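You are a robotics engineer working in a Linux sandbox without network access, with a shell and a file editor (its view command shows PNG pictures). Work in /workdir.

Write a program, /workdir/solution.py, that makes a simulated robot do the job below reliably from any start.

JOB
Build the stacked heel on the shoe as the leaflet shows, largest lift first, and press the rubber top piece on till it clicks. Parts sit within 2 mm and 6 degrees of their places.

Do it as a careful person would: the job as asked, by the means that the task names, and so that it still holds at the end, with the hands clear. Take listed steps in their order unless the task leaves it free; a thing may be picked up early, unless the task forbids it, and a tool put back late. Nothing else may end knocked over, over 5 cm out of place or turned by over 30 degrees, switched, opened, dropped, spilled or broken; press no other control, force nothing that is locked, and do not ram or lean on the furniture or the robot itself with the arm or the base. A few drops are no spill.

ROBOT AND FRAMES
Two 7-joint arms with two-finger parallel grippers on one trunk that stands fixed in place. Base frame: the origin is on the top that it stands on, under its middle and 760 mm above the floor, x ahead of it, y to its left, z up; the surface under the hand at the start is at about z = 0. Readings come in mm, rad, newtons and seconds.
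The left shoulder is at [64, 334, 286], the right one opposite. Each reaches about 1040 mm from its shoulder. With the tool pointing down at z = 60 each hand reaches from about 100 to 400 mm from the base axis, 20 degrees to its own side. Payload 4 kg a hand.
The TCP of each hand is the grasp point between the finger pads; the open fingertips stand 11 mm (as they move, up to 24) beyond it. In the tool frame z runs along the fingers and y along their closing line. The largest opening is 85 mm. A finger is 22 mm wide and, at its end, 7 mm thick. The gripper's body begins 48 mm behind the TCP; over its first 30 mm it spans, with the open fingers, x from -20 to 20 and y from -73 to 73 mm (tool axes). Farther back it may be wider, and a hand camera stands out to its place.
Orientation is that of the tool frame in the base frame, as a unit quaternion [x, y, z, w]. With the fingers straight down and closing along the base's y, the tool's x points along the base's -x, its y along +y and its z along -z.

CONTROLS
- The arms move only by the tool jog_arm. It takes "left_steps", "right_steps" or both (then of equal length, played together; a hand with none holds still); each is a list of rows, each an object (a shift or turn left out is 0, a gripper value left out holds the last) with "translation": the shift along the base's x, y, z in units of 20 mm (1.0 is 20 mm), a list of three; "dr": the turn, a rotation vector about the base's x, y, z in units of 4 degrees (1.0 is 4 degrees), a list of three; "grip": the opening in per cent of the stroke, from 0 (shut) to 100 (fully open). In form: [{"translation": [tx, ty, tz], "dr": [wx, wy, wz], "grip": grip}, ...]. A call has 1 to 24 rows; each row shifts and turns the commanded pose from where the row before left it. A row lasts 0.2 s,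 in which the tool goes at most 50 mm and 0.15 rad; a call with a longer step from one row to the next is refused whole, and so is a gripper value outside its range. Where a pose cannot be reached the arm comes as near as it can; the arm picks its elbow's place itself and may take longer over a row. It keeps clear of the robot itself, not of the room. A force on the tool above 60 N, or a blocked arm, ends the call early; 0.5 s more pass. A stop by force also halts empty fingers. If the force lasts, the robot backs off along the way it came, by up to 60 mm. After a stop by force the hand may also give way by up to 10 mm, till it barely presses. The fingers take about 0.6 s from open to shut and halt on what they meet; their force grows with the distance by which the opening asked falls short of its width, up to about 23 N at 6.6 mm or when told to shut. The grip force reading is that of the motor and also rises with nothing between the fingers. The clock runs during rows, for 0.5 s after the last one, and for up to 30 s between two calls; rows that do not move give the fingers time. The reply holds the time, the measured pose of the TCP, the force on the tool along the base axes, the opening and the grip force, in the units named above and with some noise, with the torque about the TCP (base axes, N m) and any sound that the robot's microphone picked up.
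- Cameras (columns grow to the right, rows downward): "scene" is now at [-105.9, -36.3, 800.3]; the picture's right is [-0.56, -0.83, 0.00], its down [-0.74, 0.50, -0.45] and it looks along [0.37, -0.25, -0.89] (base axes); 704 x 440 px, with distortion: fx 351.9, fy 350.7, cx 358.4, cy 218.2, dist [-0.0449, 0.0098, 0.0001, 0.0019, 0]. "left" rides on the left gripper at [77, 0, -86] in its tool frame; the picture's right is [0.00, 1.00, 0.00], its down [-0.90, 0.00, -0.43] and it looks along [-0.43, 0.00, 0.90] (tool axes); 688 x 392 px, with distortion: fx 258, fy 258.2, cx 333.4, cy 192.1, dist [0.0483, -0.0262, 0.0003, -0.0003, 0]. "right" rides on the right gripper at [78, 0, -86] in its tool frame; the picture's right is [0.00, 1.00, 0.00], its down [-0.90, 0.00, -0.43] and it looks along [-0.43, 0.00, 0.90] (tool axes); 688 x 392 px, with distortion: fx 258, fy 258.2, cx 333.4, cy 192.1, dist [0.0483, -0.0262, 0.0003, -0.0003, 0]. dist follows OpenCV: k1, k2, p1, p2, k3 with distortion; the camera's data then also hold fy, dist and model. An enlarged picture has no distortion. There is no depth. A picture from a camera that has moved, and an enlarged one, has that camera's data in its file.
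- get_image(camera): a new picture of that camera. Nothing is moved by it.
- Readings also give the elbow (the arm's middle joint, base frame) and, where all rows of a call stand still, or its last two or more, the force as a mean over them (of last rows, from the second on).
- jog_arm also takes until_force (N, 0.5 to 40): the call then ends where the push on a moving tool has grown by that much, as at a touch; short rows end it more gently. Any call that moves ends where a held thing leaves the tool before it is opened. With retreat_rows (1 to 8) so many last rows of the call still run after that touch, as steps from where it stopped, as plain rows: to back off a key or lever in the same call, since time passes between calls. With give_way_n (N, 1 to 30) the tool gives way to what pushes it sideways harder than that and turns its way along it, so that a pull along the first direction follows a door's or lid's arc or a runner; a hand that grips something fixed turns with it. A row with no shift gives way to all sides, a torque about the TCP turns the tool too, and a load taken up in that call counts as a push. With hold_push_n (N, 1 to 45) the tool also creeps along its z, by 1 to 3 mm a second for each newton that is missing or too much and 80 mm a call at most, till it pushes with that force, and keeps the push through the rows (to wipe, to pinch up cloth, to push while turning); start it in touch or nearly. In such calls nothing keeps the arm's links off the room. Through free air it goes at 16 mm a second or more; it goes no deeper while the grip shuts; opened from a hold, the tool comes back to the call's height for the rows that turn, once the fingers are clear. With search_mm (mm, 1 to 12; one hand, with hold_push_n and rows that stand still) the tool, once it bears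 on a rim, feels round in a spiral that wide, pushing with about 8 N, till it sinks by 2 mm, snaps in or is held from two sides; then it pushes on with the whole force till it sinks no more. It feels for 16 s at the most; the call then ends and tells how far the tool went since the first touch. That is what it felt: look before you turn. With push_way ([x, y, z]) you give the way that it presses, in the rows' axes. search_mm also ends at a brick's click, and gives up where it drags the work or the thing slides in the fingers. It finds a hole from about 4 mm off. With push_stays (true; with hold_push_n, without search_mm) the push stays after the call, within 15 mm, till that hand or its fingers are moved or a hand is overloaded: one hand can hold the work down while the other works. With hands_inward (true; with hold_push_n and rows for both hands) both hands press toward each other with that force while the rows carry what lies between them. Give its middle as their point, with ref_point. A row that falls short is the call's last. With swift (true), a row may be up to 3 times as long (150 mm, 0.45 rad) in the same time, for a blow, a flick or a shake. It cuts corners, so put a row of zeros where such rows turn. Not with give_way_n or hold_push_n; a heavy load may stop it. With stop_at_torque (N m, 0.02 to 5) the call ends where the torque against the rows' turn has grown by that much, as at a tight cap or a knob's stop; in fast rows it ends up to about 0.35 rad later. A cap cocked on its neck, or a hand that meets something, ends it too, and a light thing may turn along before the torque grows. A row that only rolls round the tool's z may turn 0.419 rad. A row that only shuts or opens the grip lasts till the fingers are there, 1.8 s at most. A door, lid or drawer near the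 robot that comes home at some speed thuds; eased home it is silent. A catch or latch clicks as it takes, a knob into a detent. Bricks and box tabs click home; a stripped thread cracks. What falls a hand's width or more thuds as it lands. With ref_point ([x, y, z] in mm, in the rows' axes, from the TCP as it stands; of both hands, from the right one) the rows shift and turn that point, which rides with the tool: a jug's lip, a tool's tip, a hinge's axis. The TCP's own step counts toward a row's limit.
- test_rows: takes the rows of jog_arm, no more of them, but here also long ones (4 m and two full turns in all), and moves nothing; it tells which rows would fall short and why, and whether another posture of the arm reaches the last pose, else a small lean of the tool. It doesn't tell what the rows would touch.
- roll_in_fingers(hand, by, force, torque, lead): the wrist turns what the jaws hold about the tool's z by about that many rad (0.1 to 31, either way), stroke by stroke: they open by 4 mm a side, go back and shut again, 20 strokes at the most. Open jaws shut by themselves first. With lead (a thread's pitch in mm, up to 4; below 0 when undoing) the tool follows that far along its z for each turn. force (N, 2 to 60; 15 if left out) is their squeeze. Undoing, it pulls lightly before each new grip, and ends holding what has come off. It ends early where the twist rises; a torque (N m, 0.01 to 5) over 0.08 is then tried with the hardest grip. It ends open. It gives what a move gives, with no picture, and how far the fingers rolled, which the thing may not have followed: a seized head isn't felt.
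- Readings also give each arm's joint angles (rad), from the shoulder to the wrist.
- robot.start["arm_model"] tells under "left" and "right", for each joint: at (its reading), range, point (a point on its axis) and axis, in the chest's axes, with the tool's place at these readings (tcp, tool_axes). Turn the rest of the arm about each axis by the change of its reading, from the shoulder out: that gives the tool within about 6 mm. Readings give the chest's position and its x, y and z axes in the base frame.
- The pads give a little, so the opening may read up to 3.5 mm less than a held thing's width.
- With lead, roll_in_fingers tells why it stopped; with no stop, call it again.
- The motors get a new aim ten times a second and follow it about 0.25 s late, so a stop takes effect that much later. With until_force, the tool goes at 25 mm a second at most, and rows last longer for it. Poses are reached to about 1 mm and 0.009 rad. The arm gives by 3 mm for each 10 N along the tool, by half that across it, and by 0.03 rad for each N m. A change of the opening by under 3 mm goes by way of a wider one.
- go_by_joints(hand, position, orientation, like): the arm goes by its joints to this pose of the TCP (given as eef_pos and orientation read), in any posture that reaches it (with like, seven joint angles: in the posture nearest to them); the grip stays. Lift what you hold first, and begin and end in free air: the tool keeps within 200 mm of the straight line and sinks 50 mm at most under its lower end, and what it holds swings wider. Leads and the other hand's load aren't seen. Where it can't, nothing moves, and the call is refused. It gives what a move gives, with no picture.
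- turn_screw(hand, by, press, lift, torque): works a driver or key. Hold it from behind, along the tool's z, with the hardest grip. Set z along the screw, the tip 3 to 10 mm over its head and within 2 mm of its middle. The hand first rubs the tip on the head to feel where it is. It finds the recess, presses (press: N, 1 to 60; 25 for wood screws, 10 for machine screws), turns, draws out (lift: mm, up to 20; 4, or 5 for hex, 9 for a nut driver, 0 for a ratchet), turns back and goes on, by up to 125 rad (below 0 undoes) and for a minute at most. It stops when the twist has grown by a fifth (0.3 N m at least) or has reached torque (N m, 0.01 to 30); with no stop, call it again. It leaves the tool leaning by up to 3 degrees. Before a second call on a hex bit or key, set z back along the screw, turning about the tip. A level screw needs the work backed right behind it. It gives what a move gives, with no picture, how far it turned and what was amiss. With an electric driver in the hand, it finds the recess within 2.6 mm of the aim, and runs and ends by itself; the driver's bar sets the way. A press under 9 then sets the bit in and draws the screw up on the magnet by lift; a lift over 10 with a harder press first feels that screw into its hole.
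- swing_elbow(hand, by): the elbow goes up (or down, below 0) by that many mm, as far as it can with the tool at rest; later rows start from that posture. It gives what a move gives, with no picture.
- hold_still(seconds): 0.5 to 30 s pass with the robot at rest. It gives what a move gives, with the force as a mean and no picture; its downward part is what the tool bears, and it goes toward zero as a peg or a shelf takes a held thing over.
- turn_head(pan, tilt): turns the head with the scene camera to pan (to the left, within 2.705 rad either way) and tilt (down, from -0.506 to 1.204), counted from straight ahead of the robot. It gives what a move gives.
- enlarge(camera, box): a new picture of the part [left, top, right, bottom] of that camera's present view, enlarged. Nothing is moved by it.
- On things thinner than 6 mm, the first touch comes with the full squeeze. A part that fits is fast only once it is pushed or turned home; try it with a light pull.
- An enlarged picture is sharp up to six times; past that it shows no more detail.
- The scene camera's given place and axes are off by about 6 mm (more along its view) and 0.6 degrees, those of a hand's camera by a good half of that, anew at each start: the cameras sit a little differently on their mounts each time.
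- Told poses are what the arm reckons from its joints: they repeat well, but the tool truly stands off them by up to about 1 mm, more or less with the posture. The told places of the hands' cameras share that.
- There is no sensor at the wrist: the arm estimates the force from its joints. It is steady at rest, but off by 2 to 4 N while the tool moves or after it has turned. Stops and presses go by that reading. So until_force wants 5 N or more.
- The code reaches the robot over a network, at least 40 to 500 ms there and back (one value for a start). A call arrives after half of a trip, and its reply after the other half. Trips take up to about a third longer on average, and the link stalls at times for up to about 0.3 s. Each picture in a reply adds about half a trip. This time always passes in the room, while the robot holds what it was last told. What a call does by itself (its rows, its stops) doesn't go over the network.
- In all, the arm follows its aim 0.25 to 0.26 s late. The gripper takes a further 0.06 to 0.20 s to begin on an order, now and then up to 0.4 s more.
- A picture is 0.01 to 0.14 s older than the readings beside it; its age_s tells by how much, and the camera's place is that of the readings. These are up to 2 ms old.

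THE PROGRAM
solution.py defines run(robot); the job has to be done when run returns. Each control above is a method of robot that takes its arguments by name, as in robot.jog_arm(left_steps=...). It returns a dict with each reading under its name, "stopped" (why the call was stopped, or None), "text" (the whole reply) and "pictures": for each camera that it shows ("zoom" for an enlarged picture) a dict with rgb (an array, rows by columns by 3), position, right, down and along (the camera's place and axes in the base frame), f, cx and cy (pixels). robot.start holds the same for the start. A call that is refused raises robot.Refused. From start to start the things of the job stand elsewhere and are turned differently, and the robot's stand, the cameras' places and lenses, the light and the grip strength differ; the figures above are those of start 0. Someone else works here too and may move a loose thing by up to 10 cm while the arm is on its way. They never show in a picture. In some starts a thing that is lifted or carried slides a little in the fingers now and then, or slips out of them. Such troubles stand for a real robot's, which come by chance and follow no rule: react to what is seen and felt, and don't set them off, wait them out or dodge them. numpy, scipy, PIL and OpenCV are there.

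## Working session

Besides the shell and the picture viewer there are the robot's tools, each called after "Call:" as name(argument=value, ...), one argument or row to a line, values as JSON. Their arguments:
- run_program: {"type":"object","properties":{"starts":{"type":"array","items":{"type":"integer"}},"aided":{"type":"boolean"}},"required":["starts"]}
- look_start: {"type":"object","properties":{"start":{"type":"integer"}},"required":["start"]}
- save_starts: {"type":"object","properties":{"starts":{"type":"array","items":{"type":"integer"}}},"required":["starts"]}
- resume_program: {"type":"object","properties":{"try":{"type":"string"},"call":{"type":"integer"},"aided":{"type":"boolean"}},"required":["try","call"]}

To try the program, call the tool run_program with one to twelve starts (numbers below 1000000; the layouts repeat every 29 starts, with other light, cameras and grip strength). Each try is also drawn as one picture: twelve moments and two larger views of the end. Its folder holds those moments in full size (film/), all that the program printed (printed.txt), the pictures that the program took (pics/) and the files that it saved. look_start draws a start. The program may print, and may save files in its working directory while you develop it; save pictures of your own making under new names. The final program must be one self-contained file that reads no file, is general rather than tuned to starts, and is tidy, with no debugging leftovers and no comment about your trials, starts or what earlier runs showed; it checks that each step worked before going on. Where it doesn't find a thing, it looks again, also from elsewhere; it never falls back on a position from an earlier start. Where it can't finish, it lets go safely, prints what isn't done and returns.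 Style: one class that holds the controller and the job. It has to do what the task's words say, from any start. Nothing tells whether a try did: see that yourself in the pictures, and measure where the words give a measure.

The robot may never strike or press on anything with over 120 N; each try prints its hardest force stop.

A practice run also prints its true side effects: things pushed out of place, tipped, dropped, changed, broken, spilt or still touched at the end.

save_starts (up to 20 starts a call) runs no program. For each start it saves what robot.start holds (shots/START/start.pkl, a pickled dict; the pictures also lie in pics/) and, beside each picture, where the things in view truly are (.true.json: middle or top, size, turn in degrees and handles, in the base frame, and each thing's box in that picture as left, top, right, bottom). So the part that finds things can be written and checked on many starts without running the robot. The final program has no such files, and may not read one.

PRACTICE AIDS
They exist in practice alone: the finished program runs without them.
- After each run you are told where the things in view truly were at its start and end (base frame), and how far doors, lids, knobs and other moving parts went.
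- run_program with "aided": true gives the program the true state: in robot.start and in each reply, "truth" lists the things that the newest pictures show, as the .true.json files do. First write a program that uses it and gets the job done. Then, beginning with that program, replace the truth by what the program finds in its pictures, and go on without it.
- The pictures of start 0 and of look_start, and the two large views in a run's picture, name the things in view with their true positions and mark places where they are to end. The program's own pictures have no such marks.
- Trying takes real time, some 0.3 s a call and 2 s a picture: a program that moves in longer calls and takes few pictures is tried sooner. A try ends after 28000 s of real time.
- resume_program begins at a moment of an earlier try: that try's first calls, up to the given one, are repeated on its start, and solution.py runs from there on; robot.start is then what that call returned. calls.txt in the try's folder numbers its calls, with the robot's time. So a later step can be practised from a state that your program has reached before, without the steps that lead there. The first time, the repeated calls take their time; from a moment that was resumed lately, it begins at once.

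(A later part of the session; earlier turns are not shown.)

Call:
run_program(
  starts=[121,517209,303895,137311,264319,845990,241377,251903,3972,10696,398646,410106],
)

```text
start 121: the program ran to its end; ended at 314 s after 196 calls; force stops 0; side effects: none; picture: runs/020_start121/film.png
truly, at the start (base frame, mm): large brown heel lift middle [205.0, -188.0, 23.0], turned -79.0 degrees; large beige heel lift middle [193.0, -683.0, 23.0], turned -72.0 degrees; large red heel lift middle [190.0, -100.0, 23.0], turned -79.0 degrees; small brown heel lift middle [139.0, -511.0, 23.0], turned -72.0 degrees; small beige heel lift middle [225.0, -276.0, 23.0], turned -79.0 degrees; small red heel lift middle [169.0, -596.0, 23.0], turned -72.0 degrees; rubber top piece middle [379.0, -652.0, 24.0], turned -110.0 degrees; lift board middle [167.0, -597.0, 10.0], turned -72.0 degrees; leaflet middle [531.0, -246.0, 133.0], turned -81.0 degrees
truly, at the end (base frame, mm): large brown heel lift middle [220.0, -430.0, 81.0], turned -90.0 degrees; large beige heel lift middle [222.0, -430.0, 87.0], turned -90.0 degrees; large red heel lift middle [223.0, -430.0, 93.0], turned -89.0 degrees; small brown heel lift middle [223.0, -430.0, 99.0], turned -90.0 degrees; small beige heel lift middle [224.0, -430.0, 105.0], turned -90.0 degrees; small red heel lift middle [225.0, -430.0, 111.0], turned -90.0 degrees; rubber top piece middle [226.0, -430.0, 118.0], turned -90.0 degrees; lift board middle [167.0, -597.0, 10.0], turned -72.0 degrees; felt pad middle [315.0, 285.0, 24.0], turned -90.0 degrees; tension disc middle [315.0, 355.0, 24.0], turned -90.0 degrees; tension spring middle [245.0, 285.0, 33.0], turned -90.0 degrees; lift board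 middle [207.0, -188.0, 10.0], turned -79.0 degrees; leaflet middle [519.0, 530.0, 133.0], turned -90.0 degrees; peg board middle [280.0, 320.0, 14.0], turned -90.0 degrees; tension disc middle [245.0, 355.0, 24.0], turned -90.0 degrees; thumb nut middle [280.0, 200.0, 8.0], turned -90.0 degrees
The heel is built; the top piece clicked.

start 517209: the program ran to its end; ended at 355 s after 196 calls; force stops 0; side effects: none; picture: runs/020_start517209/film.png
truly, at the start (base frame, mm): large brown heel lift middle [205.0, -149.0, 23.0], turned -90.0 degrees; large beige heel lift middle [230.0, -668.0, 23.0], turned -84.0 degrees; large red heel lift middle [207.0, -59.0, 23.0], turned -90.0 degrees; small brown heel lift middle [214.0, -489.0, 23.0], turned -84.0 degrees; small beige heel lift middle [210.0, -239.0, 23.0], turned -90.0 degrees; small red heel lift middle [225.0, -579.0, 23.0], turned -84.0 degrees; rubber top piece middle [445.0, -582.0, 24.0], turned -81.0 degrees; leaflet middle [407.0, -27.0, 133.0], turned -91.0 degrees; lift board middle [223.0, -579.0, 10.0], turned -84.0 degrees
truly, at the end (base frame, mm): large brown heel lift middle [220.0, -380.0, 81.0], turned -91.0 degrees; large beige heel lift middle [222.0, -380.0, 87.0], turned -90.0 degrees; large red heel lift middle [222.0, -380.0, 93.0], turned -90.0 degrees; small brown heel lift middle [223.0, -380.0, 99.0], turned -90.0 degrees; small beige heel lift middle [224.0, -380.0, 105.0], turned -90.0 degrees; small red heel lift middle [225.0, -380.0, 111.0], turned -89.0 degrees; rubber top piece middle [226.0, -380.0, 118.0], turned -90.0 degrees; lift board middle [223.0, -579.0, 10.0], turned -84.0 degrees; felt pad middle [315.0, 335.0, 24.0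], turned -90.0 degrees; lift board middle [208.0, -149.0, 10.0], turned -90.0 degrees; tension disc middle [315.0, 405.0, 24.0], turned -90.0 degrees; tension spring middle [245.0, 335.0, 33.0], turned -90.0 degrees; thumb nut middle [280.0, 250.0, 8.0], turned -90.0 degrees; peg board middle [280.0, 370.0, 14.0], turned -90.0 degrees; tension disc middle [245.0, 405.0, 24.0], turned -90.0 degrees; leaflet middle [407.0, -27.0, 133.0], turned -91.0 degrees
The heel is built; the top piece clicked.

start 303895: the program ran to its end; ended at 344 s after 200 calls; force stops 0; side effects: none; picture: runs/020_start303895/film.png
truly, at the start (base frame, mm): large brown heel lift middle [166.0, -115.0, 23.0], turned -120.0 degrees; large beige heel lift middle [130.0, -632.0, 23.0], turned -95.0 degrees; large red heel lift middle [212.0, -38.0, 23.0], turned -120.0 degrees; small brown heel lift middle [148.0, -453.0, 23.0], turned -95.0 degrees; small beige heel lift middle [124.0, -195.0, 23.0], turned -120.0 degrees; small red heel lift middle [142.0, -543.0, 23.0], turned -95.0 degrees; rubber top piece middle [404.0, -565.0, 24.0], turned -123.0 degrees; leaflet middle [419.0, 17.0, 133.0], turned -89.0 degrees; lift board middle [140.0, -542.0, 10.0], turned -95.0 degrees
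truly, at the end (base frame, mm): large brown heel lift middle [220.0, -330.0, 81.0], turned -90.0 degrees; large beige heel lift middle [221.0, -330.0, 87.0], turned -90.0 degrees; large red heel lift middle [222.0, -330.0, 93.0], turned -90.0 degrees; small brown heel lift middle [223.0, -330.0, 99.0], turned -90.0 degrees; small beige heel lift middle [224.0, -330.0, 105.0], turned -90.0 degrees; small red heel lift middle [225.0, -330.0, 111.0], turned -90.0 degrees; rubber top piece middle [226.0, -330.0, 118.0], turned -90.0 degrees; lift board middle [168.0, -117.0, 10.0], turned -120.0 degrees; lift board middle [140.0, -542.0, 10.0], turned -95.0 degrees; leaflet middle [419.0, 17.0, 133.0], turned -89.0 degrees; thumb nut middle [280.0, 300.0, 8.0], turned -90.0 degrees; peg board middle [280.0, 420.0, 14.0], turned -90.0 degrees; top piece block middle [402.0, -566.0, 10.0], turned -123.0 degrees
The heel is built; the top piece clicked.

start 137311: the program ran to its end; ended at 316 s after 191 calls; force stops 0; side effects: none; picture: runs/020_start137311/film.png
truly, at the start (base frame, mm): large brown heel lift middle [203.0, -317.0, 23.0], turned -81.0 degrees; large beige heel lift middle [134.0, -824.0, 23.0], turned -113.0 degrees; large red heel lift middle [191.0, -227.0, 23.0], turned -81.0 degrees; small brown heel lift middle [206.0, -659.0, 23.0], turned -113.0 degrees; small beige heel lift middle [220.0, -405.0, 23.0], turned -81.0 degrees; small red heel lift middle [172.0, -743.0, 23.0], turned -113.0 degrees; rubber top piece middle [391.0, -697.0, 24.0], turned -111.0 degrees; leaflet middle [519.0, -270.0, 133.0], turned -104.0 degrees; lift board middle [170.0, -742.0, 10.0], turned -113.0 degrees; thumb nut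 middle [280.0, 100.0, 8.0], turned -90.0 degrees; felt pad middle [315.0, 185.0, 24.0], turned -90.0 degrees; lift board middle [206.0, -316.0, 10.0], turned -81.0 degrees
truly, at the end (base frame, mm): large brown heel lift middle [220.0, -530.0, 81.0], turned -91.0 degrees; large beige heel lift middle [221.0, -530.0, 87.0], turned -91.0 degrees; large red heel lift middle [222.0, -530.0, 93.0], turned -91.0 degrees; small brown heel lift middle [223.0, -530.0, 99.0], turned -91.0 degrees; small beige heel lift middle [224.0, -530.0, 105.0], turned -91.0 degrees; small red heel lift middle [225.0, -530.0, 111.0], turned -90.0 degrees; rubber top piece middle [226.0, -530.0, 118.0], turned -90.0 degrees; leaflet middle [519.0, 430.0, 133.0], turned -90.0 degrees; tension disc middle [315.0, 255.0, 24.0], turned -90.0 degrees; lift board middle [206.0, -316.0, 10.0], turned -81.0 degrees; lift board middle [170.0, -742.0, 10.0], turned -113.0 degrees; felt pad middle [315.0, 185.0, 24.0], turned -90.0 degrees; top piece block middle [389.0, -697.0, 10.0], turned -111.0 degrees; peg board middle [280.0, 220.0, 14.0], turned -90.0 degrees
The heel is built; the top piece clicked.

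start 264319: the program ran to its end; ended at 339 s after 207 calls; force stops 0; side effects: none; picture: runs/020_start264319/film.png
truly, at the start (base frame, mm): large brown heel lift middle [180.0, -84.0, 23.0], turned -109.0 degrees; large beige heel lift middle [187.0, -624.0, 23.0], turned -94.0 degrees; large red heel lift middle [211.0, 1.0, 23.0], turned -109.0 degrees; small brown heel lift middle [201.0, -445.0, 23.0], turned -94.0 degrees; small beige heel lift middle [154.0, -170.0, 23.0], turned -109.0 degrees; small red heel lift middle [197.0, -535.0, 23.0], turned -94.0 degrees; rubber top piece middle [345.0, -547.0, 24.0], turned -75.0 degrees; leaflet middle [519.0, -164.0, 133.0], turned -89.0 degrees; top piece block middle [344.0, -547.0, 10.0], turned -75.0 degrees; lift board middle [182.0, -84.0, 10.0], turned -109.0 degrees; lift board middle [194.0, -535.0, 10.0], turned -94.0 degrees
truly, at the end (base frame, mm): large brown heel lift middle [170.0, -330.0, 81.0], turned -90.0 degrees; large beige heel lift middle [172.0, -330.0, 87.0], turned -89.0 degrees; large red heel lift middle [172.0, -330.0, 93.0], turned -89.0 degrees; small brown heel lift middle [173.0, -330.0, 99.0], turned -89.0 degrees; small beige heel lift middle [174.0, -330.0, 105.0], turned -90.0 degrees; small red heel lift middle [175.0, -330.0, 111.0], turned -90.0 degrees; rubber top piece middle [176.0, -330.0, 118.0], turned -90.0 degrees; lift board middle [194.0, -535.0, 10.0], turned -94.0 degrees; lift board middle [182.0, -84.0, 10.0], turned -109.0 degrees; top piece block middle [344.0, -548.0, 10.0], turned -75.0 degrees; leaflet middle [519.0, -164.0, 133.0], turned -89.0 degrees; felt pad middle [265.0, 385.0, 24.0], turned -90.0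 degrees
The heel is built; the top piece clicked.

start 845990: the program ran to its end; ended at 312 s after 201 calls; force stops 0; side effects: none; picture: runs/020_start845990/film.png
truly, at the start (base frame, mm): large brown heel lift middle [217.0, -149.0, 23.0], turned -119.0 degrees; large beige heel lift middle [138.0, -616.0, 23.0], turned -70.0 degrees; large red heel lift middle [262.0, -71.0, 23.0], turned -119.0 degrees; small brown heel lift middle [78.0, -446.0, 23.0], turned -70.0 degrees; small beige heel lift middle [177.0, -230.0, 23.0], turned -119.0 degrees; small red heel lift middle [111.0, -530.0, 23.0], turned -70.0 degrees; rubber top piece middle [391.0, -489.0, 24.0], turned -80.0 degrees; leaflet middle [461.0, -130.0, 133.0], turned -81.0 degrees; lift board middle [109.0, -531.0, 10.0], turned -70.0 degrees
truly, at the end (base frame, mm): large brown heel lift middle [170.0, -380.0, 81.0], turned -90.0 degrees; large beige heel lift middle [171.0, -380.0, 87.0], turned -90.0 degrees; large red heel lift middle [172.0, -380.0, 93.0], turned -90.0 degrees; small brown heel lift middle [173.0, -380.0, 99.0], turned -89.0 degrees; small beige heel lift middle [174.0, -380.0, 105.0], turned -89.0 degrees; small red heel lift middle [175.0, -380.0, 111.0], turned -90.0 degrees; rubber top piece middle [176.0, -380.0, 118.0], turned -90.0 degrees; lift board middle [109.0, -531.0, 10.0], turned -70.0 degrees; lift board middle [220.0, -151.0, 10.0], turned -119.0 degrees; top piece block middle [390.0, -490.0, 10.0], turned -80.0 degrees; felt pad middle [265.0, 335.0, 24.0], turned -90.0 degrees; tension disc middle [265.0, 405.0, 24.0], turned -90.0 degrees; tension spring middle [195.0, 335.0, 33.0], turned -90.0 degrees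; thumb nut middle [230.0, 250.0, 8.0], turned -90.0 degrees; leaflet middle [469.0, 580.0, 133.0], turned -90.0 degrees; peg board middle [230.0, 370.0, 14.0], turned -90.0 degrees
The heel is built; the top piece clicked.

start 241377: the program ran to its end; ended at 286 s after 191 calls; force stops 0; side effects: none; picture: runs/020_start241377/film.png
truly, at the start (base frame, mm): large brown heel lift middle [178.0, -176.0, 23.0], turned -99.0 degrees; large beige heel lift middle [110.0, -631.0, 23.0], turned -93.0 degrees; large red heel lift middle [194.0, -87.0, 23.0], turned -99.0 degrees; small brown heel lift middle [121.0, -451.0, 23.0], turned -93.0 degrees; small beige heel lift middle [168.0, -266.0, 23.0], turned -99.0 degrees; small red heel lift middle [118.0, -541.0, 23.0], turned -93.0 degrees; rubber top piece middle [258.0, -603.0, 24.0], turned -113.0 degrees; leaflet middle [486.0, -110.0, 133.0], turned -79.0 degrees; lift board middle [116.0, -541.0, 10.0], turned -93.0 degrees; top piece block middle [257.0, -603.0, 10.0], turned -113.0 degrees
truly, at the end (base frame, mm): large brown heel lift middle [220.0, -380.0, 81.0], turned -90.0 degrees; large beige heel lift middle [221.0, -380.0, 87.0], turned -90.0 degrees; large red heel lift middle [222.0, -380.0, 93.0], turned -90.0 degrees; small brown heel lift middle [223.0, -380.0, 99.0], turned -90.0 degrees; small beige heel lift middle [224.0, -380.0, 105.0], turned -90.0 degrees; small red heel lift middle [225.0, -380.0, 111.0], turned -89.0 degrees; rubber top piece middle [226.0, -380.0, 118.0], turned -90.0 degrees; lift board middle [116.0, -541.0, 10.0], turned -93.0 degrees; lift board middle [181.0, -176.0, 10.0], turned -99.0 degrees; felt pad middle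 [315.0, 335.0, 24.0], turned -90.0 degrees; top piece block middle [257.0, -604.0, 10.0], turned -113.0 degrees; tension disc middle [315.0, 405.0, 24.0], turned -90.0 degrees; tension spring middle [245.0, 335.0, 33.0], turned -90.0 degrees; thumb nut middle [280.0, 250.0, 8.0], turned -90.0 degrees; peg board middle [280.0, 370.0, 14.0], turned -90.0 degrees; tension disc middle [245.0, 405.0, 24.0], turned -90.0 degrees
The heel is built; the top piece clicked.

start 251903: the program ran to its end; ended at 369 s after 217 calls; force stops 0; side effects: none; picture: runs/020_start251903/film.png
truly, at the start (base frame, mm): large brown heel lift middle [192.0, -81.0, 23.0], turned -74.0 degrees; large beige heel lift middle [168.0, -623.0, 23.0], turned -68.0 degrees; large red heel lift middle [169.0, 6.0, 23.0], turned -74.0 degrees; small brown heel lift middle [103.0, -455.0, 23.0], turned -68.0 degrees; small beige heel lift middle [222.0, -166.0, 23.0], turned -74.0 degrees; small red heel lift middle [138.0, -538.0, 23.0], turned -68.0 degrees; rubber top piece middle [429.0, -494.0, 24.0], turned -67.0 degrees; leaflet middle [444.0, -45.0, 133.0], turned -103.0 degrees; lift board middle [136.0, -539.0, 10.0], turned -68.0 degrees; lift board middle [195.0, -80.0, 10.0], turned -74.0 degrees
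truly, at the end (base frame, mm): large brown heel lift middle [170.0, -330.0, 81.0], turned -90.0 degrees; large beige heel lift middle [171.0, -330.0, 87.0], turned -90.0 degrees; large red heel lift middle [172.0, -330.0, 93.0], turned -91.0 degrees; small brown heel lift middle [173.0, -330.0, 99.0], turned -90.0 degrees; small beige heel lift middle [174.0, -330.0, 105.0], turned -90.0 degrees; small red heel lift middle [175.0, -330.0, 111.0], turned -90.0 degrees; rubber top piece middle [176.0, -330.0, 118.0], turned -90.0 degrees; lift board middle [136.0, -539.0, 10.0], turned -68.0 degrees; lift board middle [195.0, -80.0, 10.0], turned -74.0 degrees; top piece block middle [428.0, -495.0, 10.0], turned -67.0 degrees; leaflet middle [444.0, -45.0, 133.0], turned -103.0 degrees; felt pad middle [265.0, 385.0, 24.0], turned -90.0 degrees; thumb nut middle [230.0, 300.0, 8.0], turned -90.0 degrees; tension disc middle [265.0, 455.0, 24.0], turned -90.0 degrees; tension spring middle [195.0, 385.0, 33.0], turned -90.0 degrees
The heel is built; the top piece clicked.

start 3972: the program ran to its end; ended at 373 s after 204 calls; force stops 0; side effects: none; picture: runs/020_start3972/film.png
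truly, at the start (base frame, mm): large brown heel lift middle [162.0, -106.0, 23.0], turned -69.0 degrees; large beige heel lift middle [166.0, -637.0, 23.0], turned -80.0 degrees; large red heel lift middle [132.0, -22.0, 23.0], turned -69.0 degrees; small brown heel lift middle [136.0, -460.0, 23.0], turned -80.0 degrees; small beige heel lift middle [198.0, -189.0, 23.0], turned -69.0 degrees; small red heel lift middle [154.0, -548.0, 23.0], turned -80.0 degrees; rubber top piece middle [335.0, -515.0, 24.0], turned -60.0 degrees; leaflet middle [413.0, -4.0, 133.0], turned -91.0 degrees; lift board middle [152.0, -549.0, 10.0], turned -80.0 degrees
truly, at the end (base frame, mm): large brown heel lift middle [220.0, -330.0, 81.0], turned -90.0 degrees; large beige heel lift middle [221.0, -330.0, 87.0], turned -90.0 degrees; large red heel lift middle [222.0, -330.0, 93.0], turned -90.0 degrees; small brown heel lift middle [223.0, -330.0, 99.0], turned -90.0 degrees; small beige heel lift middle [224.0, -330.0, 105.0], turned -90.0 degrees; small red heel lift middle [225.0, -330.0, 111.0], turned -90.0 degrees; rubber top piece middle [226.0, -330.0, 118.0], turned -90.0 degrees; top piece block middle [334.0, -516.0, 10.0], turned -60.0 degrees; lift board middle [152.0, -549.0, 10.0], turned -80.0 degrees; lift board middle [165.0, -105.0, 10.0], turned -69.0 degrees; felt pad middle [315.0, 385.0, 24.0], turned -90.0 degrees; thumb nut middle [280.0, 300.0, 8.0], turned -90.0 degrees; tension spring middle [245.0, 385.0, 33.0], turned -90.0 degrees; leaflet middle [413.0, -4.0, 133.0], turned -91.0 degrees; tension disc middle [315.0, 455.0, 24.0], turned -90.0 degrees; peg board middle [280.0, 420.0, 14.0], turned -90.0 degrees
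The heel is built; the top piece clicked.

start 10696: the program ran to its end; ended at 312 s after 192 calls; force stops 0; side effects: none; picture: runs/020_start10696/film.png
truly, at the start (base frame, mm): large brown heel lift middle [203.0, -98.0, 23.0], turned -63.0 degrees; large beige heel lift middle [209.0, -606.0, 23.0], turned -90.0 degrees; large red heel lift middle [164.0, -17.0, 23.0], turned -63.0 degrees; small brown heel lift middle [210.0, -426.0, 23.0], turned -90.0 degrees; small beige heel lift middle [246.0, -177.0, 23.0], turned -63.0 degrees; small red heel lift middle [212.0, -516.0, 23.0], turned -90.0 degrees; rubber top piece middle [357.0, -508.0, 24.0], turned -65.0 degrees; leaflet middle [465.0, -40.0, 133.0], turned -105.0 degrees; lift board middle [210.0, -516.0, 10.0], turned -90.0 degrees; top piece block middle [356.0, -508.0, 10.0], turned -65.0 degrees
truly, at the end (base frame, mm): large brown heel lift middle [220.0, -330.0, 81.0], turned -90.0 degrees; large beige heel lift middle [221.0, -330.0, 87.0], turned -89.0 degrees; large red heel lift middle [222.0, -330.0, 93.0], turned -90.0 degrees; small brown heel lift middle [223.0, -330.0, 99.0], turned -90.0 degrees; small beige heel lift middle [224.0, -330.0, 105.0], turned -90.0 degrees; small red heel lift middle [225.0, -330.0, 111.0], turned -90.0 degrees; rubber top piece middle [226.0, -330.0, 118.0], turned -90.0 degrees; lift board middle [210.0, -516.0, 10.0], turned -90.0 degrees; top piece block middle [356.0, -508.0, 10.0], turned -65.0 degrees; felt pad middle [315.0, 385.0, 24.0], turned -90.0 degrees; lift board middle [205.0, -97.0, 10.0], turned -63.0 degrees; thumb nut middle [280.0, 300.0, 8.0], turned -90.0 degrees; tension spring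 middle [245.0, 385.0, 33.0], turned -90.0 degrees; tension disc middle [315.0, 455.0, 24.0], turned -90.0 degrees; peg board middle [280.0, 420.0, 14.0], turned -90.0 degrees
The heel is built; the top piece clicked.

start 398646: the program ran to its end; ended at 339 s after 200 calls; force stops 0; side effects: none; picture: runs/020_start398646/film.png
truly, at the start (base frame, mm): large brown heel lift middle [234.0, -67.0, 23.0], turned -61.0 degrees; large beige heel lift middle [179.0, -584.0, 23.0], turned -92.0 degrees; large red heel lift middle [192.0, 13.0, 23.0], turned -61.0 degrees; small brown heel lift middle [188.0, -404.0, 23.0], turned -92.0 degrees; small beige heel lift middle [281.0, -144.0, 23.0], turned -61.0 degrees; small red heel lift middle [187.0, -494.0, 23.0], turned -92.0 degrees; rubber top piece middle [395.0, -415.0, 24.0], turned -116.0 degrees; leaflet middle [496.0, -22.0, 133.0], turned -87.0 degrees; lift board middle [185.0, -494.0, 10.0], turned -92.0 degrees
truly, at the end (base frame, mm): large brown heel lift middle [170.0, -280.0, 81.0], turned -90.0 degrees; large beige heel lift middle [172.0, -280.0, 87.0], turned -90.0 degrees; large red heel lift middle [172.0, -280.0, 93.0], turned -90.0 degrees; small brown heel lift middle [173.0, -280.0, 99.0], turned -90.0 degrees; small beige heel lift middle [174.0, -280.0, 105.0], turned -90.0 degrees; small red heel lift middle [175.0, -280.0, 111.0], turned -90.0 degrees; rubber top piece middle [176.0, -280.0, 118.0], turned -90.0 degrees; lift board middle [185.0, -494.0, 10.0], turned -92.0 degrees; lift board middle [236.0, -66.0, 10.0], turned -61.0 degrees; top piece block middle [394.0, -415.0, 10.0], turned -116.0 degrees; felt pad middle [265.0, 435.0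, 24.0], turned -90.0 degrees; thumb nut middle [230.0, 350.0, 8.0], turned -90.0 degrees; leaflet middle [496.0, -22.0, 133.0], turned -87.0 degrees
The heel is built; the top piece clicked.

start 410106: the program ran to its end; ended at 335 s after 199 calls; force stops 0; side effects: none; picture: runs/020_start410106/film.png
truly, at the start (base frame, mm): large brown heel lift middle [146.0, -136.0, 23.0], turned -106.0 degrees; large beige heel lift middle [139.0, -619.0, 23.0], turned -105.0 degrees; large red heel lift middle [173.0, -50.0, 23.0], turned -106.0 degrees; small brown heel lift middle [187.0, -446.0, 23.0], turned -105.0 degrees; small beige heel lift middle [124.0, -223.0, 23.0], turned -106.0 degrees; small red heel lift middle [166.0, -533.0, 23.0], turned -105.0 degrees; rubber top piece middle [432.0, -526.0, 24.0], turned -119.0 degrees; leaflet middle [451.0, 3.0, 133.0], turned -105.0 degrees; lift board middle [164.0, -533.0, 10.0], turned -105.0 degrees
truly, at the end (base frame, mm): large brown heel lift middle [220.0, -330.0, 81.0], turned -90.0 degrees; large beige heel lift middle [221.0, -330.0, 87.0], turned -90.0 degrees; large red heel lift middle [222.0, -330.0, 93.0], turned -90.0 degrees; small brown heel lift middle [223.0, -330.0, 99.0], turned -90.0 degrees; small beige heel lift middle [224.0, -330.0, 105.0], turned -90.0 degrees; small red heel lift middle [225.0, -330.0, 111.0], turned -90.0 degrees; rubber top piece middle [226.0, -330.0, 118.0], turned -90.0 degrees; lift board middle [148.0, -137.0, 10.0], turned -106.0 degrees; lift board middle [164.0, -533.0, 10.0], turned -105.0 degrees; felt pad middle [315.0, 385.0, 24.0], turned -90.0 degrees; thumb nut middle [280.0, 300.0, 8.0], turned -90.0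 degrees; leaflet middle [451.0, 3.0, 133.0], turned -105.0 degrees; tension spring middle [245.0, 385.0, 33.0], turned -90.0 degrees; tension disc middle [315.0, 455.0, 24.0], turned -90.0 degrees; top piece block middle [430.0, -527.0, 10.0], turned -119.0 degrees; peg board middle [280.0, 420.0, 14.0], turned -90.0 degrees
The heel is built; the top piece clicked.
```

Call:
run_program(
  starts=[315808,316976,550406,596693,378587,389763,345830,374739,728893],
)

```text
start 315808: the program ran to its end; ended at 343 s after 210 calls; force stops 0; side effects: none; picture: runs/021_start315808/film.png
truly, at the start (base frame, mm): large brown heel lift middle [133.0, -133.0, 23.0], turned -109.0 degrees; large beige heel lift middle [198.0, -611.0, 23.0], turned -94.0 degrees; large red heel lift middle [164.0, -49.0, 23.0], turned -109.0 degrees; small brown heel lift middle [214.0, -431.0, 23.0], turned -94.0 degrees; small beige heel lift middle [107.0, -219.0, 23.0], turned -109.0 degrees; small red heel lift middle [209.0, -521.0, 23.0], turned -94.0 degrees; rubber top piece middle [347.0, -512.0, 24.0], turned -87.0 degrees; leaflet middle [403.0, -7.0, 133.0], turned -88.0 degrees; top piece block middle [346.0, -512.0, 10.0], turned -87.0 degrees; lift board middle [207.0, -521.0, 10.0], turned -94.0 degrees
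truly, at the end (base frame, mm): large brown heel lift middle [221.0, -330.0, 81.0], turned -89.0 degrees; large beige heel lift middle [221.0, -330.0, 87.0], turned -90.0 degrees; large red heel lift middle [223.0, -330.0, 93.0], turned -89.0 degrees; small brown heel lift middle [223.0, -330.0, 99.0], turned -90.0 degrees; small beige heel lift middle [224.0, -330.0, 105.0], turned -91.0 degrees; small red heel lift middle [225.0, -330.0, 111.0], turned -91.0 degrees; rubber top piece middle [226.0, -330.0, 118.0], turned -90.0 degrees; lift board middle [207.0, -521.0, 10.0], turned -94.0 degrees; lift board middle [135.0, -134.0, 10.0], turned -109.0 degrees; top piece block middle [345.0, -511.0, 10.0], turned -87.0 degrees; felt pad middle [315.0, 385.0, 24.0], turned -90.0 degrees; thumb nut middle [280.0, 300.0, 8.0], turned -90.0 degrees; tension spring middle [245.0, 385.0, 33.0], turned -90.0 degrees; tension disc middle [315.0, 455.0, 24.0], turned -90.0 degrees; leaflet middle [403.0, -7.0, 133.0], turned -88.0 degrees; peg board middle [280.0, 420.0, 14.0], turned -90.0 degrees
The heel is built; the top piece clicked.

start 316976: the program ran to its end; ended at 342 s after 212 calls; force stops 0; side effects: none; picture: runs/021_start316976/film.png
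truly, at the start (base frame, mm): large brown heel lift middle [172.0, -93.0, 23.0], turned -100.0 degrees; large beige heel lift middle [231.0, -608.0, 23.0], turned -65.0 degrees; large red heel lift middle [189.0, -5.0, 23.0], turned -100.0 degrees; small brown heel lift middle [156.0, -445.0, 23.0], turned -65.0 degrees; small beige heel lift middle [160.0, -183.0, 23.0], turned -100.0 degrees; small red heel lift middle [196.0, -525.0, 23.0], turned -65.0 degrees; rubber top piece middle [433.0, -517.0, 24.0], turned -73.0 degrees; leaflet middle [447.0, -12.0, 133.0], turned -75.0 degrees; lift board middle [194.0, -526.0, 10.0], turned -65.0 degrees
truly, at the end (base frame, mm): large brown heel lift middle [220.0, -330.0, 81.0], turned -90.0 degrees; large beige heel lift middle [221.0, -330.0, 87.0], turned -90.0 degrees; large red heel lift middle [222.0, -330.0, 93.0], turned -91.0 degrees; small brown heel lift middle [223.0, -330.0, 99.0], turned -90.0 degrees; small beige heel lift middle [224.0, -330.0, 105.0], turned -90.0 degrees; small red heel lift middle [225.0, -330.0, 111.0], turned -90.0 degrees; rubber top piece middle [226.0, -330.0, 118.0], turned -90.0 degrees; lift board middle [194.0, -526.0, 10.0], turned -65.0 degrees; felt pad middle [315.0, 385.0, 24.0], turned -90.0 degrees; lift board middle [175.0, -94.0, 10.0], turned -100.0 degrees; thumb nut middle [280.0, 300.0, 8.0], turned -90.0 degrees; tension spring middle [245.0, 385.0, 33.0], turned -90.0 degrees; tension disc middle [315.0, 455.0, 24.0], turned -90.0 degrees; top piece block middle [432.0, -518.0, 10.0], turned -73.0 degrees; leaflet middle [447.0, -12.0, 133.0], turned -75.0 degrees; peg board middle [280.0, 420.0, 14.0], turned -90.0 degrees
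The heel is built; the top piece clicked.

start 550406: the program ran to its end; ended at 342 s after 204 calls; force stops 0; side effects: none; picture: runs/021_start550406/film.png
truly, at the start (base frame, mm): large brown heel lift middle [257.0, -12.0, 23.0], turned -94.0 degrees; large beige heel lift middle [202.0, -590.0, 23.0], turned -89.0 degrees; large red heel lift middle [265.0, 78.0, 23.0], turned -94.0 degrees; small brown heel lift middle [200.0, -410.0, 23.0], turned -89.0 degrees; small beige heel lift middle [254.0, -102.0, 23.0], turned -94.0 degrees; small red heel lift middle [204.0, -500.0, 23.0], turned -89.0 degrees; rubber top piece middle [400.0, -399.0, 24.0], turned -95.0 degrees; leaflet middle [440.0, 27.0, 133.0], turned -89.0 degrees; lift board middle [202.0, -500.0, 10.0], turned -89.0 degrees; lift board middle [260.0, -12.0, 10.0], turned -94.0 degrees
truly, at the end (base frame, mm): large brown heel lift middle [170.0, -280.0, 81.0], turned -90.0 degrees; large beige heel lift middle [171.0, -280.0, 87.0], turned -90.0 degrees; large red heel lift middle [172.0, -280.0, 93.0], turned -89.0 degrees; small brown heel lift middle [173.0, -280.0, 99.0], turned -90.0 degrees; small beige heel lift middle [174.0, -280.0, 105.0], turned -90.0 degrees; small red heel lift middle [175.0, -280.0, 111.0], turned -90.0 degrees; rubber top piece middle [176.0, -280.0, 118.0], turned -90.0 degrees; lift board middle [202.0, -500.0, 10.0], turned -89.0 degrees; leaflet middle [440.0, 27.0, 133.0], turned -89.0 degrees; top piece block middle [399.0, -400.0, 10.0], turned -95.0 degrees; lift board middle [260.0, -12.0, 10.0], turned -94.0 degrees; felt pad middle [265.0, 435.0, 24.0], turned -90.0 degrees; thumb nut middle [230.0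, 350.0, 8.0], turned -90.0 degrees
The heel is built; the top piece clicked.

start 596693: the program ran to its end; ended at 384 s after 219 calls; force stops 0; side effects: none; picture: runs/021_start596693/film.png
truly, at the start (base frame, mm): large brown heel lift middle [197.0, -106.0, 23.0], turned -108.0 degrees; large beige heel lift middle [95.0, -631.0, 23.0], turned -93.0 degrees; large red heel lift middle [226.0, -20.0, 23.0], turned -108.0 degrees; small brown heel lift middle [105.0, -451.0, 23.0], turned -93.0 degrees; small beige heel lift middle [174.0, -193.0, 23.0], turned -108.0 degrees; small red heel lift middle [103.0, -541.0, 23.0], turned -93.0 degrees; rubber top piece middle [362.0, -550.0, 24.0], turned -85.0 degrees; leaflet middle [479.0, -136.0, 133.0], turned -89.0 degrees; lift board middle [101.0, -541.0, 10.0], turned -93.0 degrees
truly, at the end (base frame, mm): large brown heel lift middle [170.0, -330.0, 81.0], turned -90.0 degrees; large beige heel lift middle [172.0, -330.0, 87.0], turned -90.0 degrees; large red heel lift middle [172.0, -330.0, 93.0], turned -91.0 degrees; small brown heel lift middle [173.0, -330.0, 99.0], turned -90.0 degrees; small beige heel lift middle [174.0, -330.0, 105.0], turned -90.0 degrees; small red heel lift middle [175.0, -330.0, 111.0], turned -90.0 degrees; rubber top piece middle [176.0, -330.0, 118.0], turned -90.0 degrees; lift board middle [101.0, -541.0, 10.0], turned -93.0 degrees; lift board middle [200.0, -107.0, 10.0], turned -108.0 degrees; top piece block middle [360.0, -550.0, 10.0], turned -85.0 degrees; leaflet middle [479.0, -136.0, 133.0], turned -89.0 degrees; felt pad middle [265.0, 385.0, 24.0], turned -90.0 degrees; thumb nut middle [230.0, 300.0, 8.0], turned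 -90.0 degrees; tension disc middle [265.0, 455.0, 24.0], turned -90.0 degrees; tension spring middle [195.0, 385.0, 33.0], turned -90.0 degrees
The heel is built; the top piece clicked.

start 378587: the program ran to its end; ended at 344 s after 211 calls; force stops 0; side effects: none; picture: runs/021_start378587/film.png
truly, at the start (base frame, mm): large brown heel lift middle [278.0, -166.0, 23.0], turned -63.0 degrees; large beige heel lift middle [123.0, -718.0, 23.0], turned -89.0 degrees; large red heel lift middle [239.0, -84.0, 23.0], turned -63.0 degrees; small brown heel lift middle [123.0, -538.0, 23.0], turned -89.0 degrees; small beige heel lift middle [322.0, -244.0, 23.0], turned -63.0 degrees; small red heel lift middle [126.0, -628.0, 23.0], turned -89.0 degrees; rubber top piece middle [280.0, -590.0, 24.0], turned -94.0 degrees; lift board middle [124.0, -628.0, 10.0], turned -89.0 degrees; leaflet middle [552.0, -224.0, 133.0], turned -88.0 degrees; lift board middle [281.0, -164.0, 10.0], turned -63.0 degrees; top piece block middle [279.0, -590.0, 10.0], turned -94.0 degrees
truly, at the end (base frame, mm): large brown heel lift middle [220.0, -430.0, 81.0], turned -90.0 degrees; large beige heel lift middle [221.0, -430.0, 87.0], turned -90.0 degrees; large red heel lift middle [222.0, -430.0, 93.0], turned -90.0 degrees; small brown heel lift middle [223.0, -430.0, 99.0], turned -90.0 degrees; small beige heel lift middle [224.0, -430.0, 105.0], turned -90.0 degrees; small red heel lift middle [225.0, -430.0, 111.0], turned -90.0 degrees; rubber top piece middle [226.0, -430.0, 118.0], turned -90.0 degrees; top piece block middle [279.0, -588.0, 10.0], turned -94.0 degrees; felt pad middle [315.0, 285.0, 24.0], turned -90.0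 degrees; tension disc middle [315.0, 355.0, 24.0], turned -90.0 degrees; lift board middle [124.0, -628.0, 10.0], turned -89.0 degrees; tension spring middle [245.0, 285.0, 33.0], turned -90.0 degrees; leaflet middle [519.0, 530.0, 133.0], turned -90.0 degrees; peg board middle [280.0, 320.0, 14.0], turned -90.0 degrees; tension disc middle [245.0, 355.0, 24.0], turned -90.0 degrees; thumb nut middle [280.0, 200.0, 8.0], turned -90.0 degrees
The heel is built; the top piece clicked.

start 389763: the program ran to its end; ended at 320 s after 203 calls; force stops 0; side effects: none; picture: runs/021_start389763/film.png
truly, at the start (base frame, mm): large brown heel lift middle [188.0, -130.0, 23.0], turned -116.0 degrees; large beige heel lift middle [221.0, -608.0, 23.0], turned -58.0 degrees; large red heel lift middle [229.0, -50.0, 23.0], turned -116.0 degrees; small brown heel lift middle [126.0, -455.0, 23.0], turned -58.0 degrees; small beige heel lift middle [152.0, -213.0, 23.0], turned -116.0 degrees; small red heel lift middle [176.0, -530.0, 23.0], turned -58.0 degrees; rubber top piece middle [372.0, -557.0, 24.0], turned -115.0 degrees; leaflet middle [451.0, -55.0, 133.0], turned -100.0 degrees; lift board middle [174.0, -531.0, 10.0], turned -58.0 degrees
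truly, at the end (base frame, mm): large brown heel lift middle [220.0, -330.0, 81.0], turned -90.0 degrees; large beige heel lift middle [222.0, -330.0, 87.0], turned -90.0 degrees; large red heel lift middle [222.0, -330.0, 93.0], turned -91.0 degrees; small brown heel lift middle [223.0, -330.0, 99.0], turned -91.0 degrees; small beige heel lift middle [224.0, -330.0, 105.0], turned -90.0 degrees; small red heel lift middle [225.0, -330.0, 111.0], turned -91.0 degrees; rubber top piece middle [226.0, -330.0, 118.0], turned -90.0 degrees; lift board middle [191.0, -131.0, 10.0], turned -116.0 degrees; lift board middle [174.0, -531.0, 10.0], turned -58.0 degrees; felt pad middle [315.0, 385.0, 24.0], turned -90.0 degrees; thumb nut middle [280.0, 300.0, 8.0], turned -90.0 degrees; tension spring middle [245.0, 385.0, 33.0], turned -90.0 degrees; top piece block middle [371.0, -556.0, 10.0], turned -115.0 degrees; leaflet middle [451.0, -55.0, 133.0], turned -100.0 degrees; peg board middle [280.0, 420.0, 14.0], turned -90.0 degrees
The heel is built; the top piece clicked.

start 345830: the program ran to its end; ended at 367 s after 206 calls; force stops 0; side effects: none; picture: runs/021_start345830/film.png
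truly, at the start (base frame, mm): large brown heel lift middle [204.0, -188.0, 23.0], turned -79.0 degrees; large beige heel lift middle [192.0, -683.0, 23.0], turned -72.0 degrees; large red heel lift middle [190.0, -100.0, 23.0], turned -79.0 degrees; small brown heel lift middle [139.0, -511.0, 23.0], turned -72.0 degrees; small beige heel lift middle [225.0, -276.0, 23.0], turned -79.0 degrees; small red heel lift middle [169.0, -596.0, 23.0], turned -72.0 degrees; rubber top piece middle [379.0, -652.0, 24.0], turned -110.0 degrees; lift board middle [167.0, -597.0, 10.0], turned -72.0 degrees; leaflet middle [530.0, -246.0, 133.0], turned -81.0 degrees; top piece block middle [378.0, -652.0, 10.0], turned -110.0 degrees
truly, at the end (base frame, mm): large brown heel lift middle [220.0, -430.0, 81.0], turned -89.0 degrees; large beige heel lift middle [221.0, -430.0, 87.0], turned -90.0 degrees; large red heel lift middle [222.0, -430.0, 93.0], turned -90.0 degrees; small brown heel lift middle [223.0, -430.0, 99.0], turned -89.0 degrees; small beige heel lift middle [224.0, -430.0, 105.0], turned -90.0 degrees; small red heel lift middle [225.0, -430.0, 111.0], turned -89.0 degrees; rubber top piece middle [226.0, -430.0, 118.0], turned -90.0 degrees; lift board middle [167.0, -597.0, 10.0], turned -72.0 degrees; felt pad middle [315.0, 285.0, 24.0], turned -90.0 degrees; tension disc middle [315.0, 355.0, 24.0], turned -90.0 degrees; tension spring middle [245.0, 285.0, 33.0], turned -90.0 degrees; lift board middle [207.0, -188.0, 10.0], turned -79.0 degrees; leaflet middle [519.0, 530.0, 133.0], turned -90.0 degrees; peg board middle [280.0, 320.0, 14.0], turned -90.0 degrees; tension disc middle [245.0, 355.0, 24.0], turned -90.0 degrees; thumb nut middle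 [280.0, 200.0, 8.0], turned -90.0 degrees
The heel is built; the top piece clicked.

start 374739: the program ran to its end; ended at 298 s after 195 calls; force stops 0; side effects: none; picture: runs/021_start374739/film.png
truly, at the start (base frame, mm): large brown heel lift middle [180.0, -151.0, 23.0], turned -93.0 degrees; large beige heel lift middle [111.0, -628.0, 23.0], turned -90.0 degrees; large red heel lift middle [187.0, -61.0, 23.0], turned -93.0 degrees; small brown heel lift middle [112.0, -448.0, 23.0], turned -90.0 degrees; small beige heel lift middle [180.0, -241.0, 23.0], turned -93.0 degrees; small red heel lift middle [114.0, -538.0, 23.0], turned -90.0 degrees; rubber top piece middle [249.0, -603.0, 24.0], turned -76.0 degrees; leaflet middle [453.0, -77.0, 133.0], turned -107.0 degrees; lift board middle [112.0, -538.0, 10.0], turned -90.0 degrees; top piece block middle [248.0, -603.0, 10.0], turned -76.0 degrees
truly, at the end (base frame, mm): large brown heel lift middle [220.0, -380.0, 81.0], turned -90.0 degrees; large beige heel lift middle [222.0, -380.0, 87.0], turned -90.0 degrees; large red heel lift middle [222.0, -380.0, 93.0], turned -90.0 degrees; small brown heel lift middle [223.0, -380.0, 99.0], turned -90.0 degrees; small beige heel lift middle [224.0, -380.0, 105.0], turned -90.0 degrees; small red heel lift middle [225.0, -380.0, 111.0], turned -90.0 degrees; rubber top piece middle [226.0, -380.0, 118.0], turned -90.0 degrees; lift board middle [112.0, -538.0, 10.0], turned -90.0 degrees; felt pad middle [315.0, 335.0, 24.0], turned -90.0 degrees; top piece block middle [248.0, -604.0, 10.0], turned -76.0 degrees; lift board middle [183.0, -151.0, 10.0], turned -93.0 degrees; tension disc middle [315.0,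 405.0, 24.0], turned -90.0 degrees; tension spring middle [245.0, 335.0, 33.0], turned -90.0 degrees; thumb nut middle [280.0, 250.0, 8.0], turned -90.0 degrees; peg board middle [280.0, 370.0, 14.0], turned -90.0 degrees; tension disc middle [245.0, 405.0, 24.0], turned -90.0 degrees
The heel is built; the top piece clicked.

start 728893: the program ran to its end; ended at 351 s after 200 calls; force stops 0; side effects: none; picture: runs/021_start728893/film.png
truly, at the start (base frame, mm): large brown heel lift middle [170.0, -137.0, 23.0], turned -112.0 degrees; large beige heel lift middle [185.0, -634.0, 23.0], turned -92.0 degrees; large red heel lift middle [206.0, -55.0, 23.0], turned -112.0 degrees; small brown heel lift middle [194.0, -454.0, 23.0], turned -92.0 degrees; small beige heel lift middle [140.0, -222.0, 23.0], turned -112.0 degrees; small red heel lift middle [193.0, -544.0, 23.0], turned -92.0 degrees; rubber top piece middle [321.0, -520.0, 24.0], turned -100.0 degrees; leaflet middle [478.0, -17.0, 133.0], turned -80.0 degrees; lift board middle [191.0, -544.0, 10.0], turned -92.0 degrees
truly, at the end (base frame, mm): large brown heel lift middle [220.0, -330.0, 81.0], turned -90.0 degrees; large beige heel lift middle [221.0, -330.0, 87.0], turned -92.0 degrees; large red heel lift middle [222.0, -330.0, 93.0], turned -90.0 degrees; small brown heel lift middle [223.0, -330.0, 99.0], turned -90.0 degrees; small beige heel lift middle [224.0, -330.0, 105.0], turned -90.0 degrees; small red heel lift middle [225.0, -330.0, 111.0], turned -90.0 degrees; rubber top piece middle [226.0, -330.0, 118.0], turned -90.0 degrees; lift board middle [173.0, -138.0, 10.0], turned -112.0 degrees; top piece block middle [320.0, -521.0,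 10.0], turned -100.0 degrees; lift board middle [191.0, -544.0, 10.0], turned -92.0 degrees; felt pad middle [315.0, 385.0, 24.0], turned -90.0 degrees; thumb nut middle [280.0, 300.0, 8.0], turned -90.0 degrees; tension spring middle [245.0, 385.0, 33.0], turned -90.0 degrees; tension disc middle [315.0, 455.0, 24.0], turned -90.0 degrees; leaflet middle [478.0, -17.0, 133.0], turned -80.0 degrees; peg board middle [280.0, 420.0, 14.0], turned -90.0 degrees
The heel is built; the top piece clicked.
```

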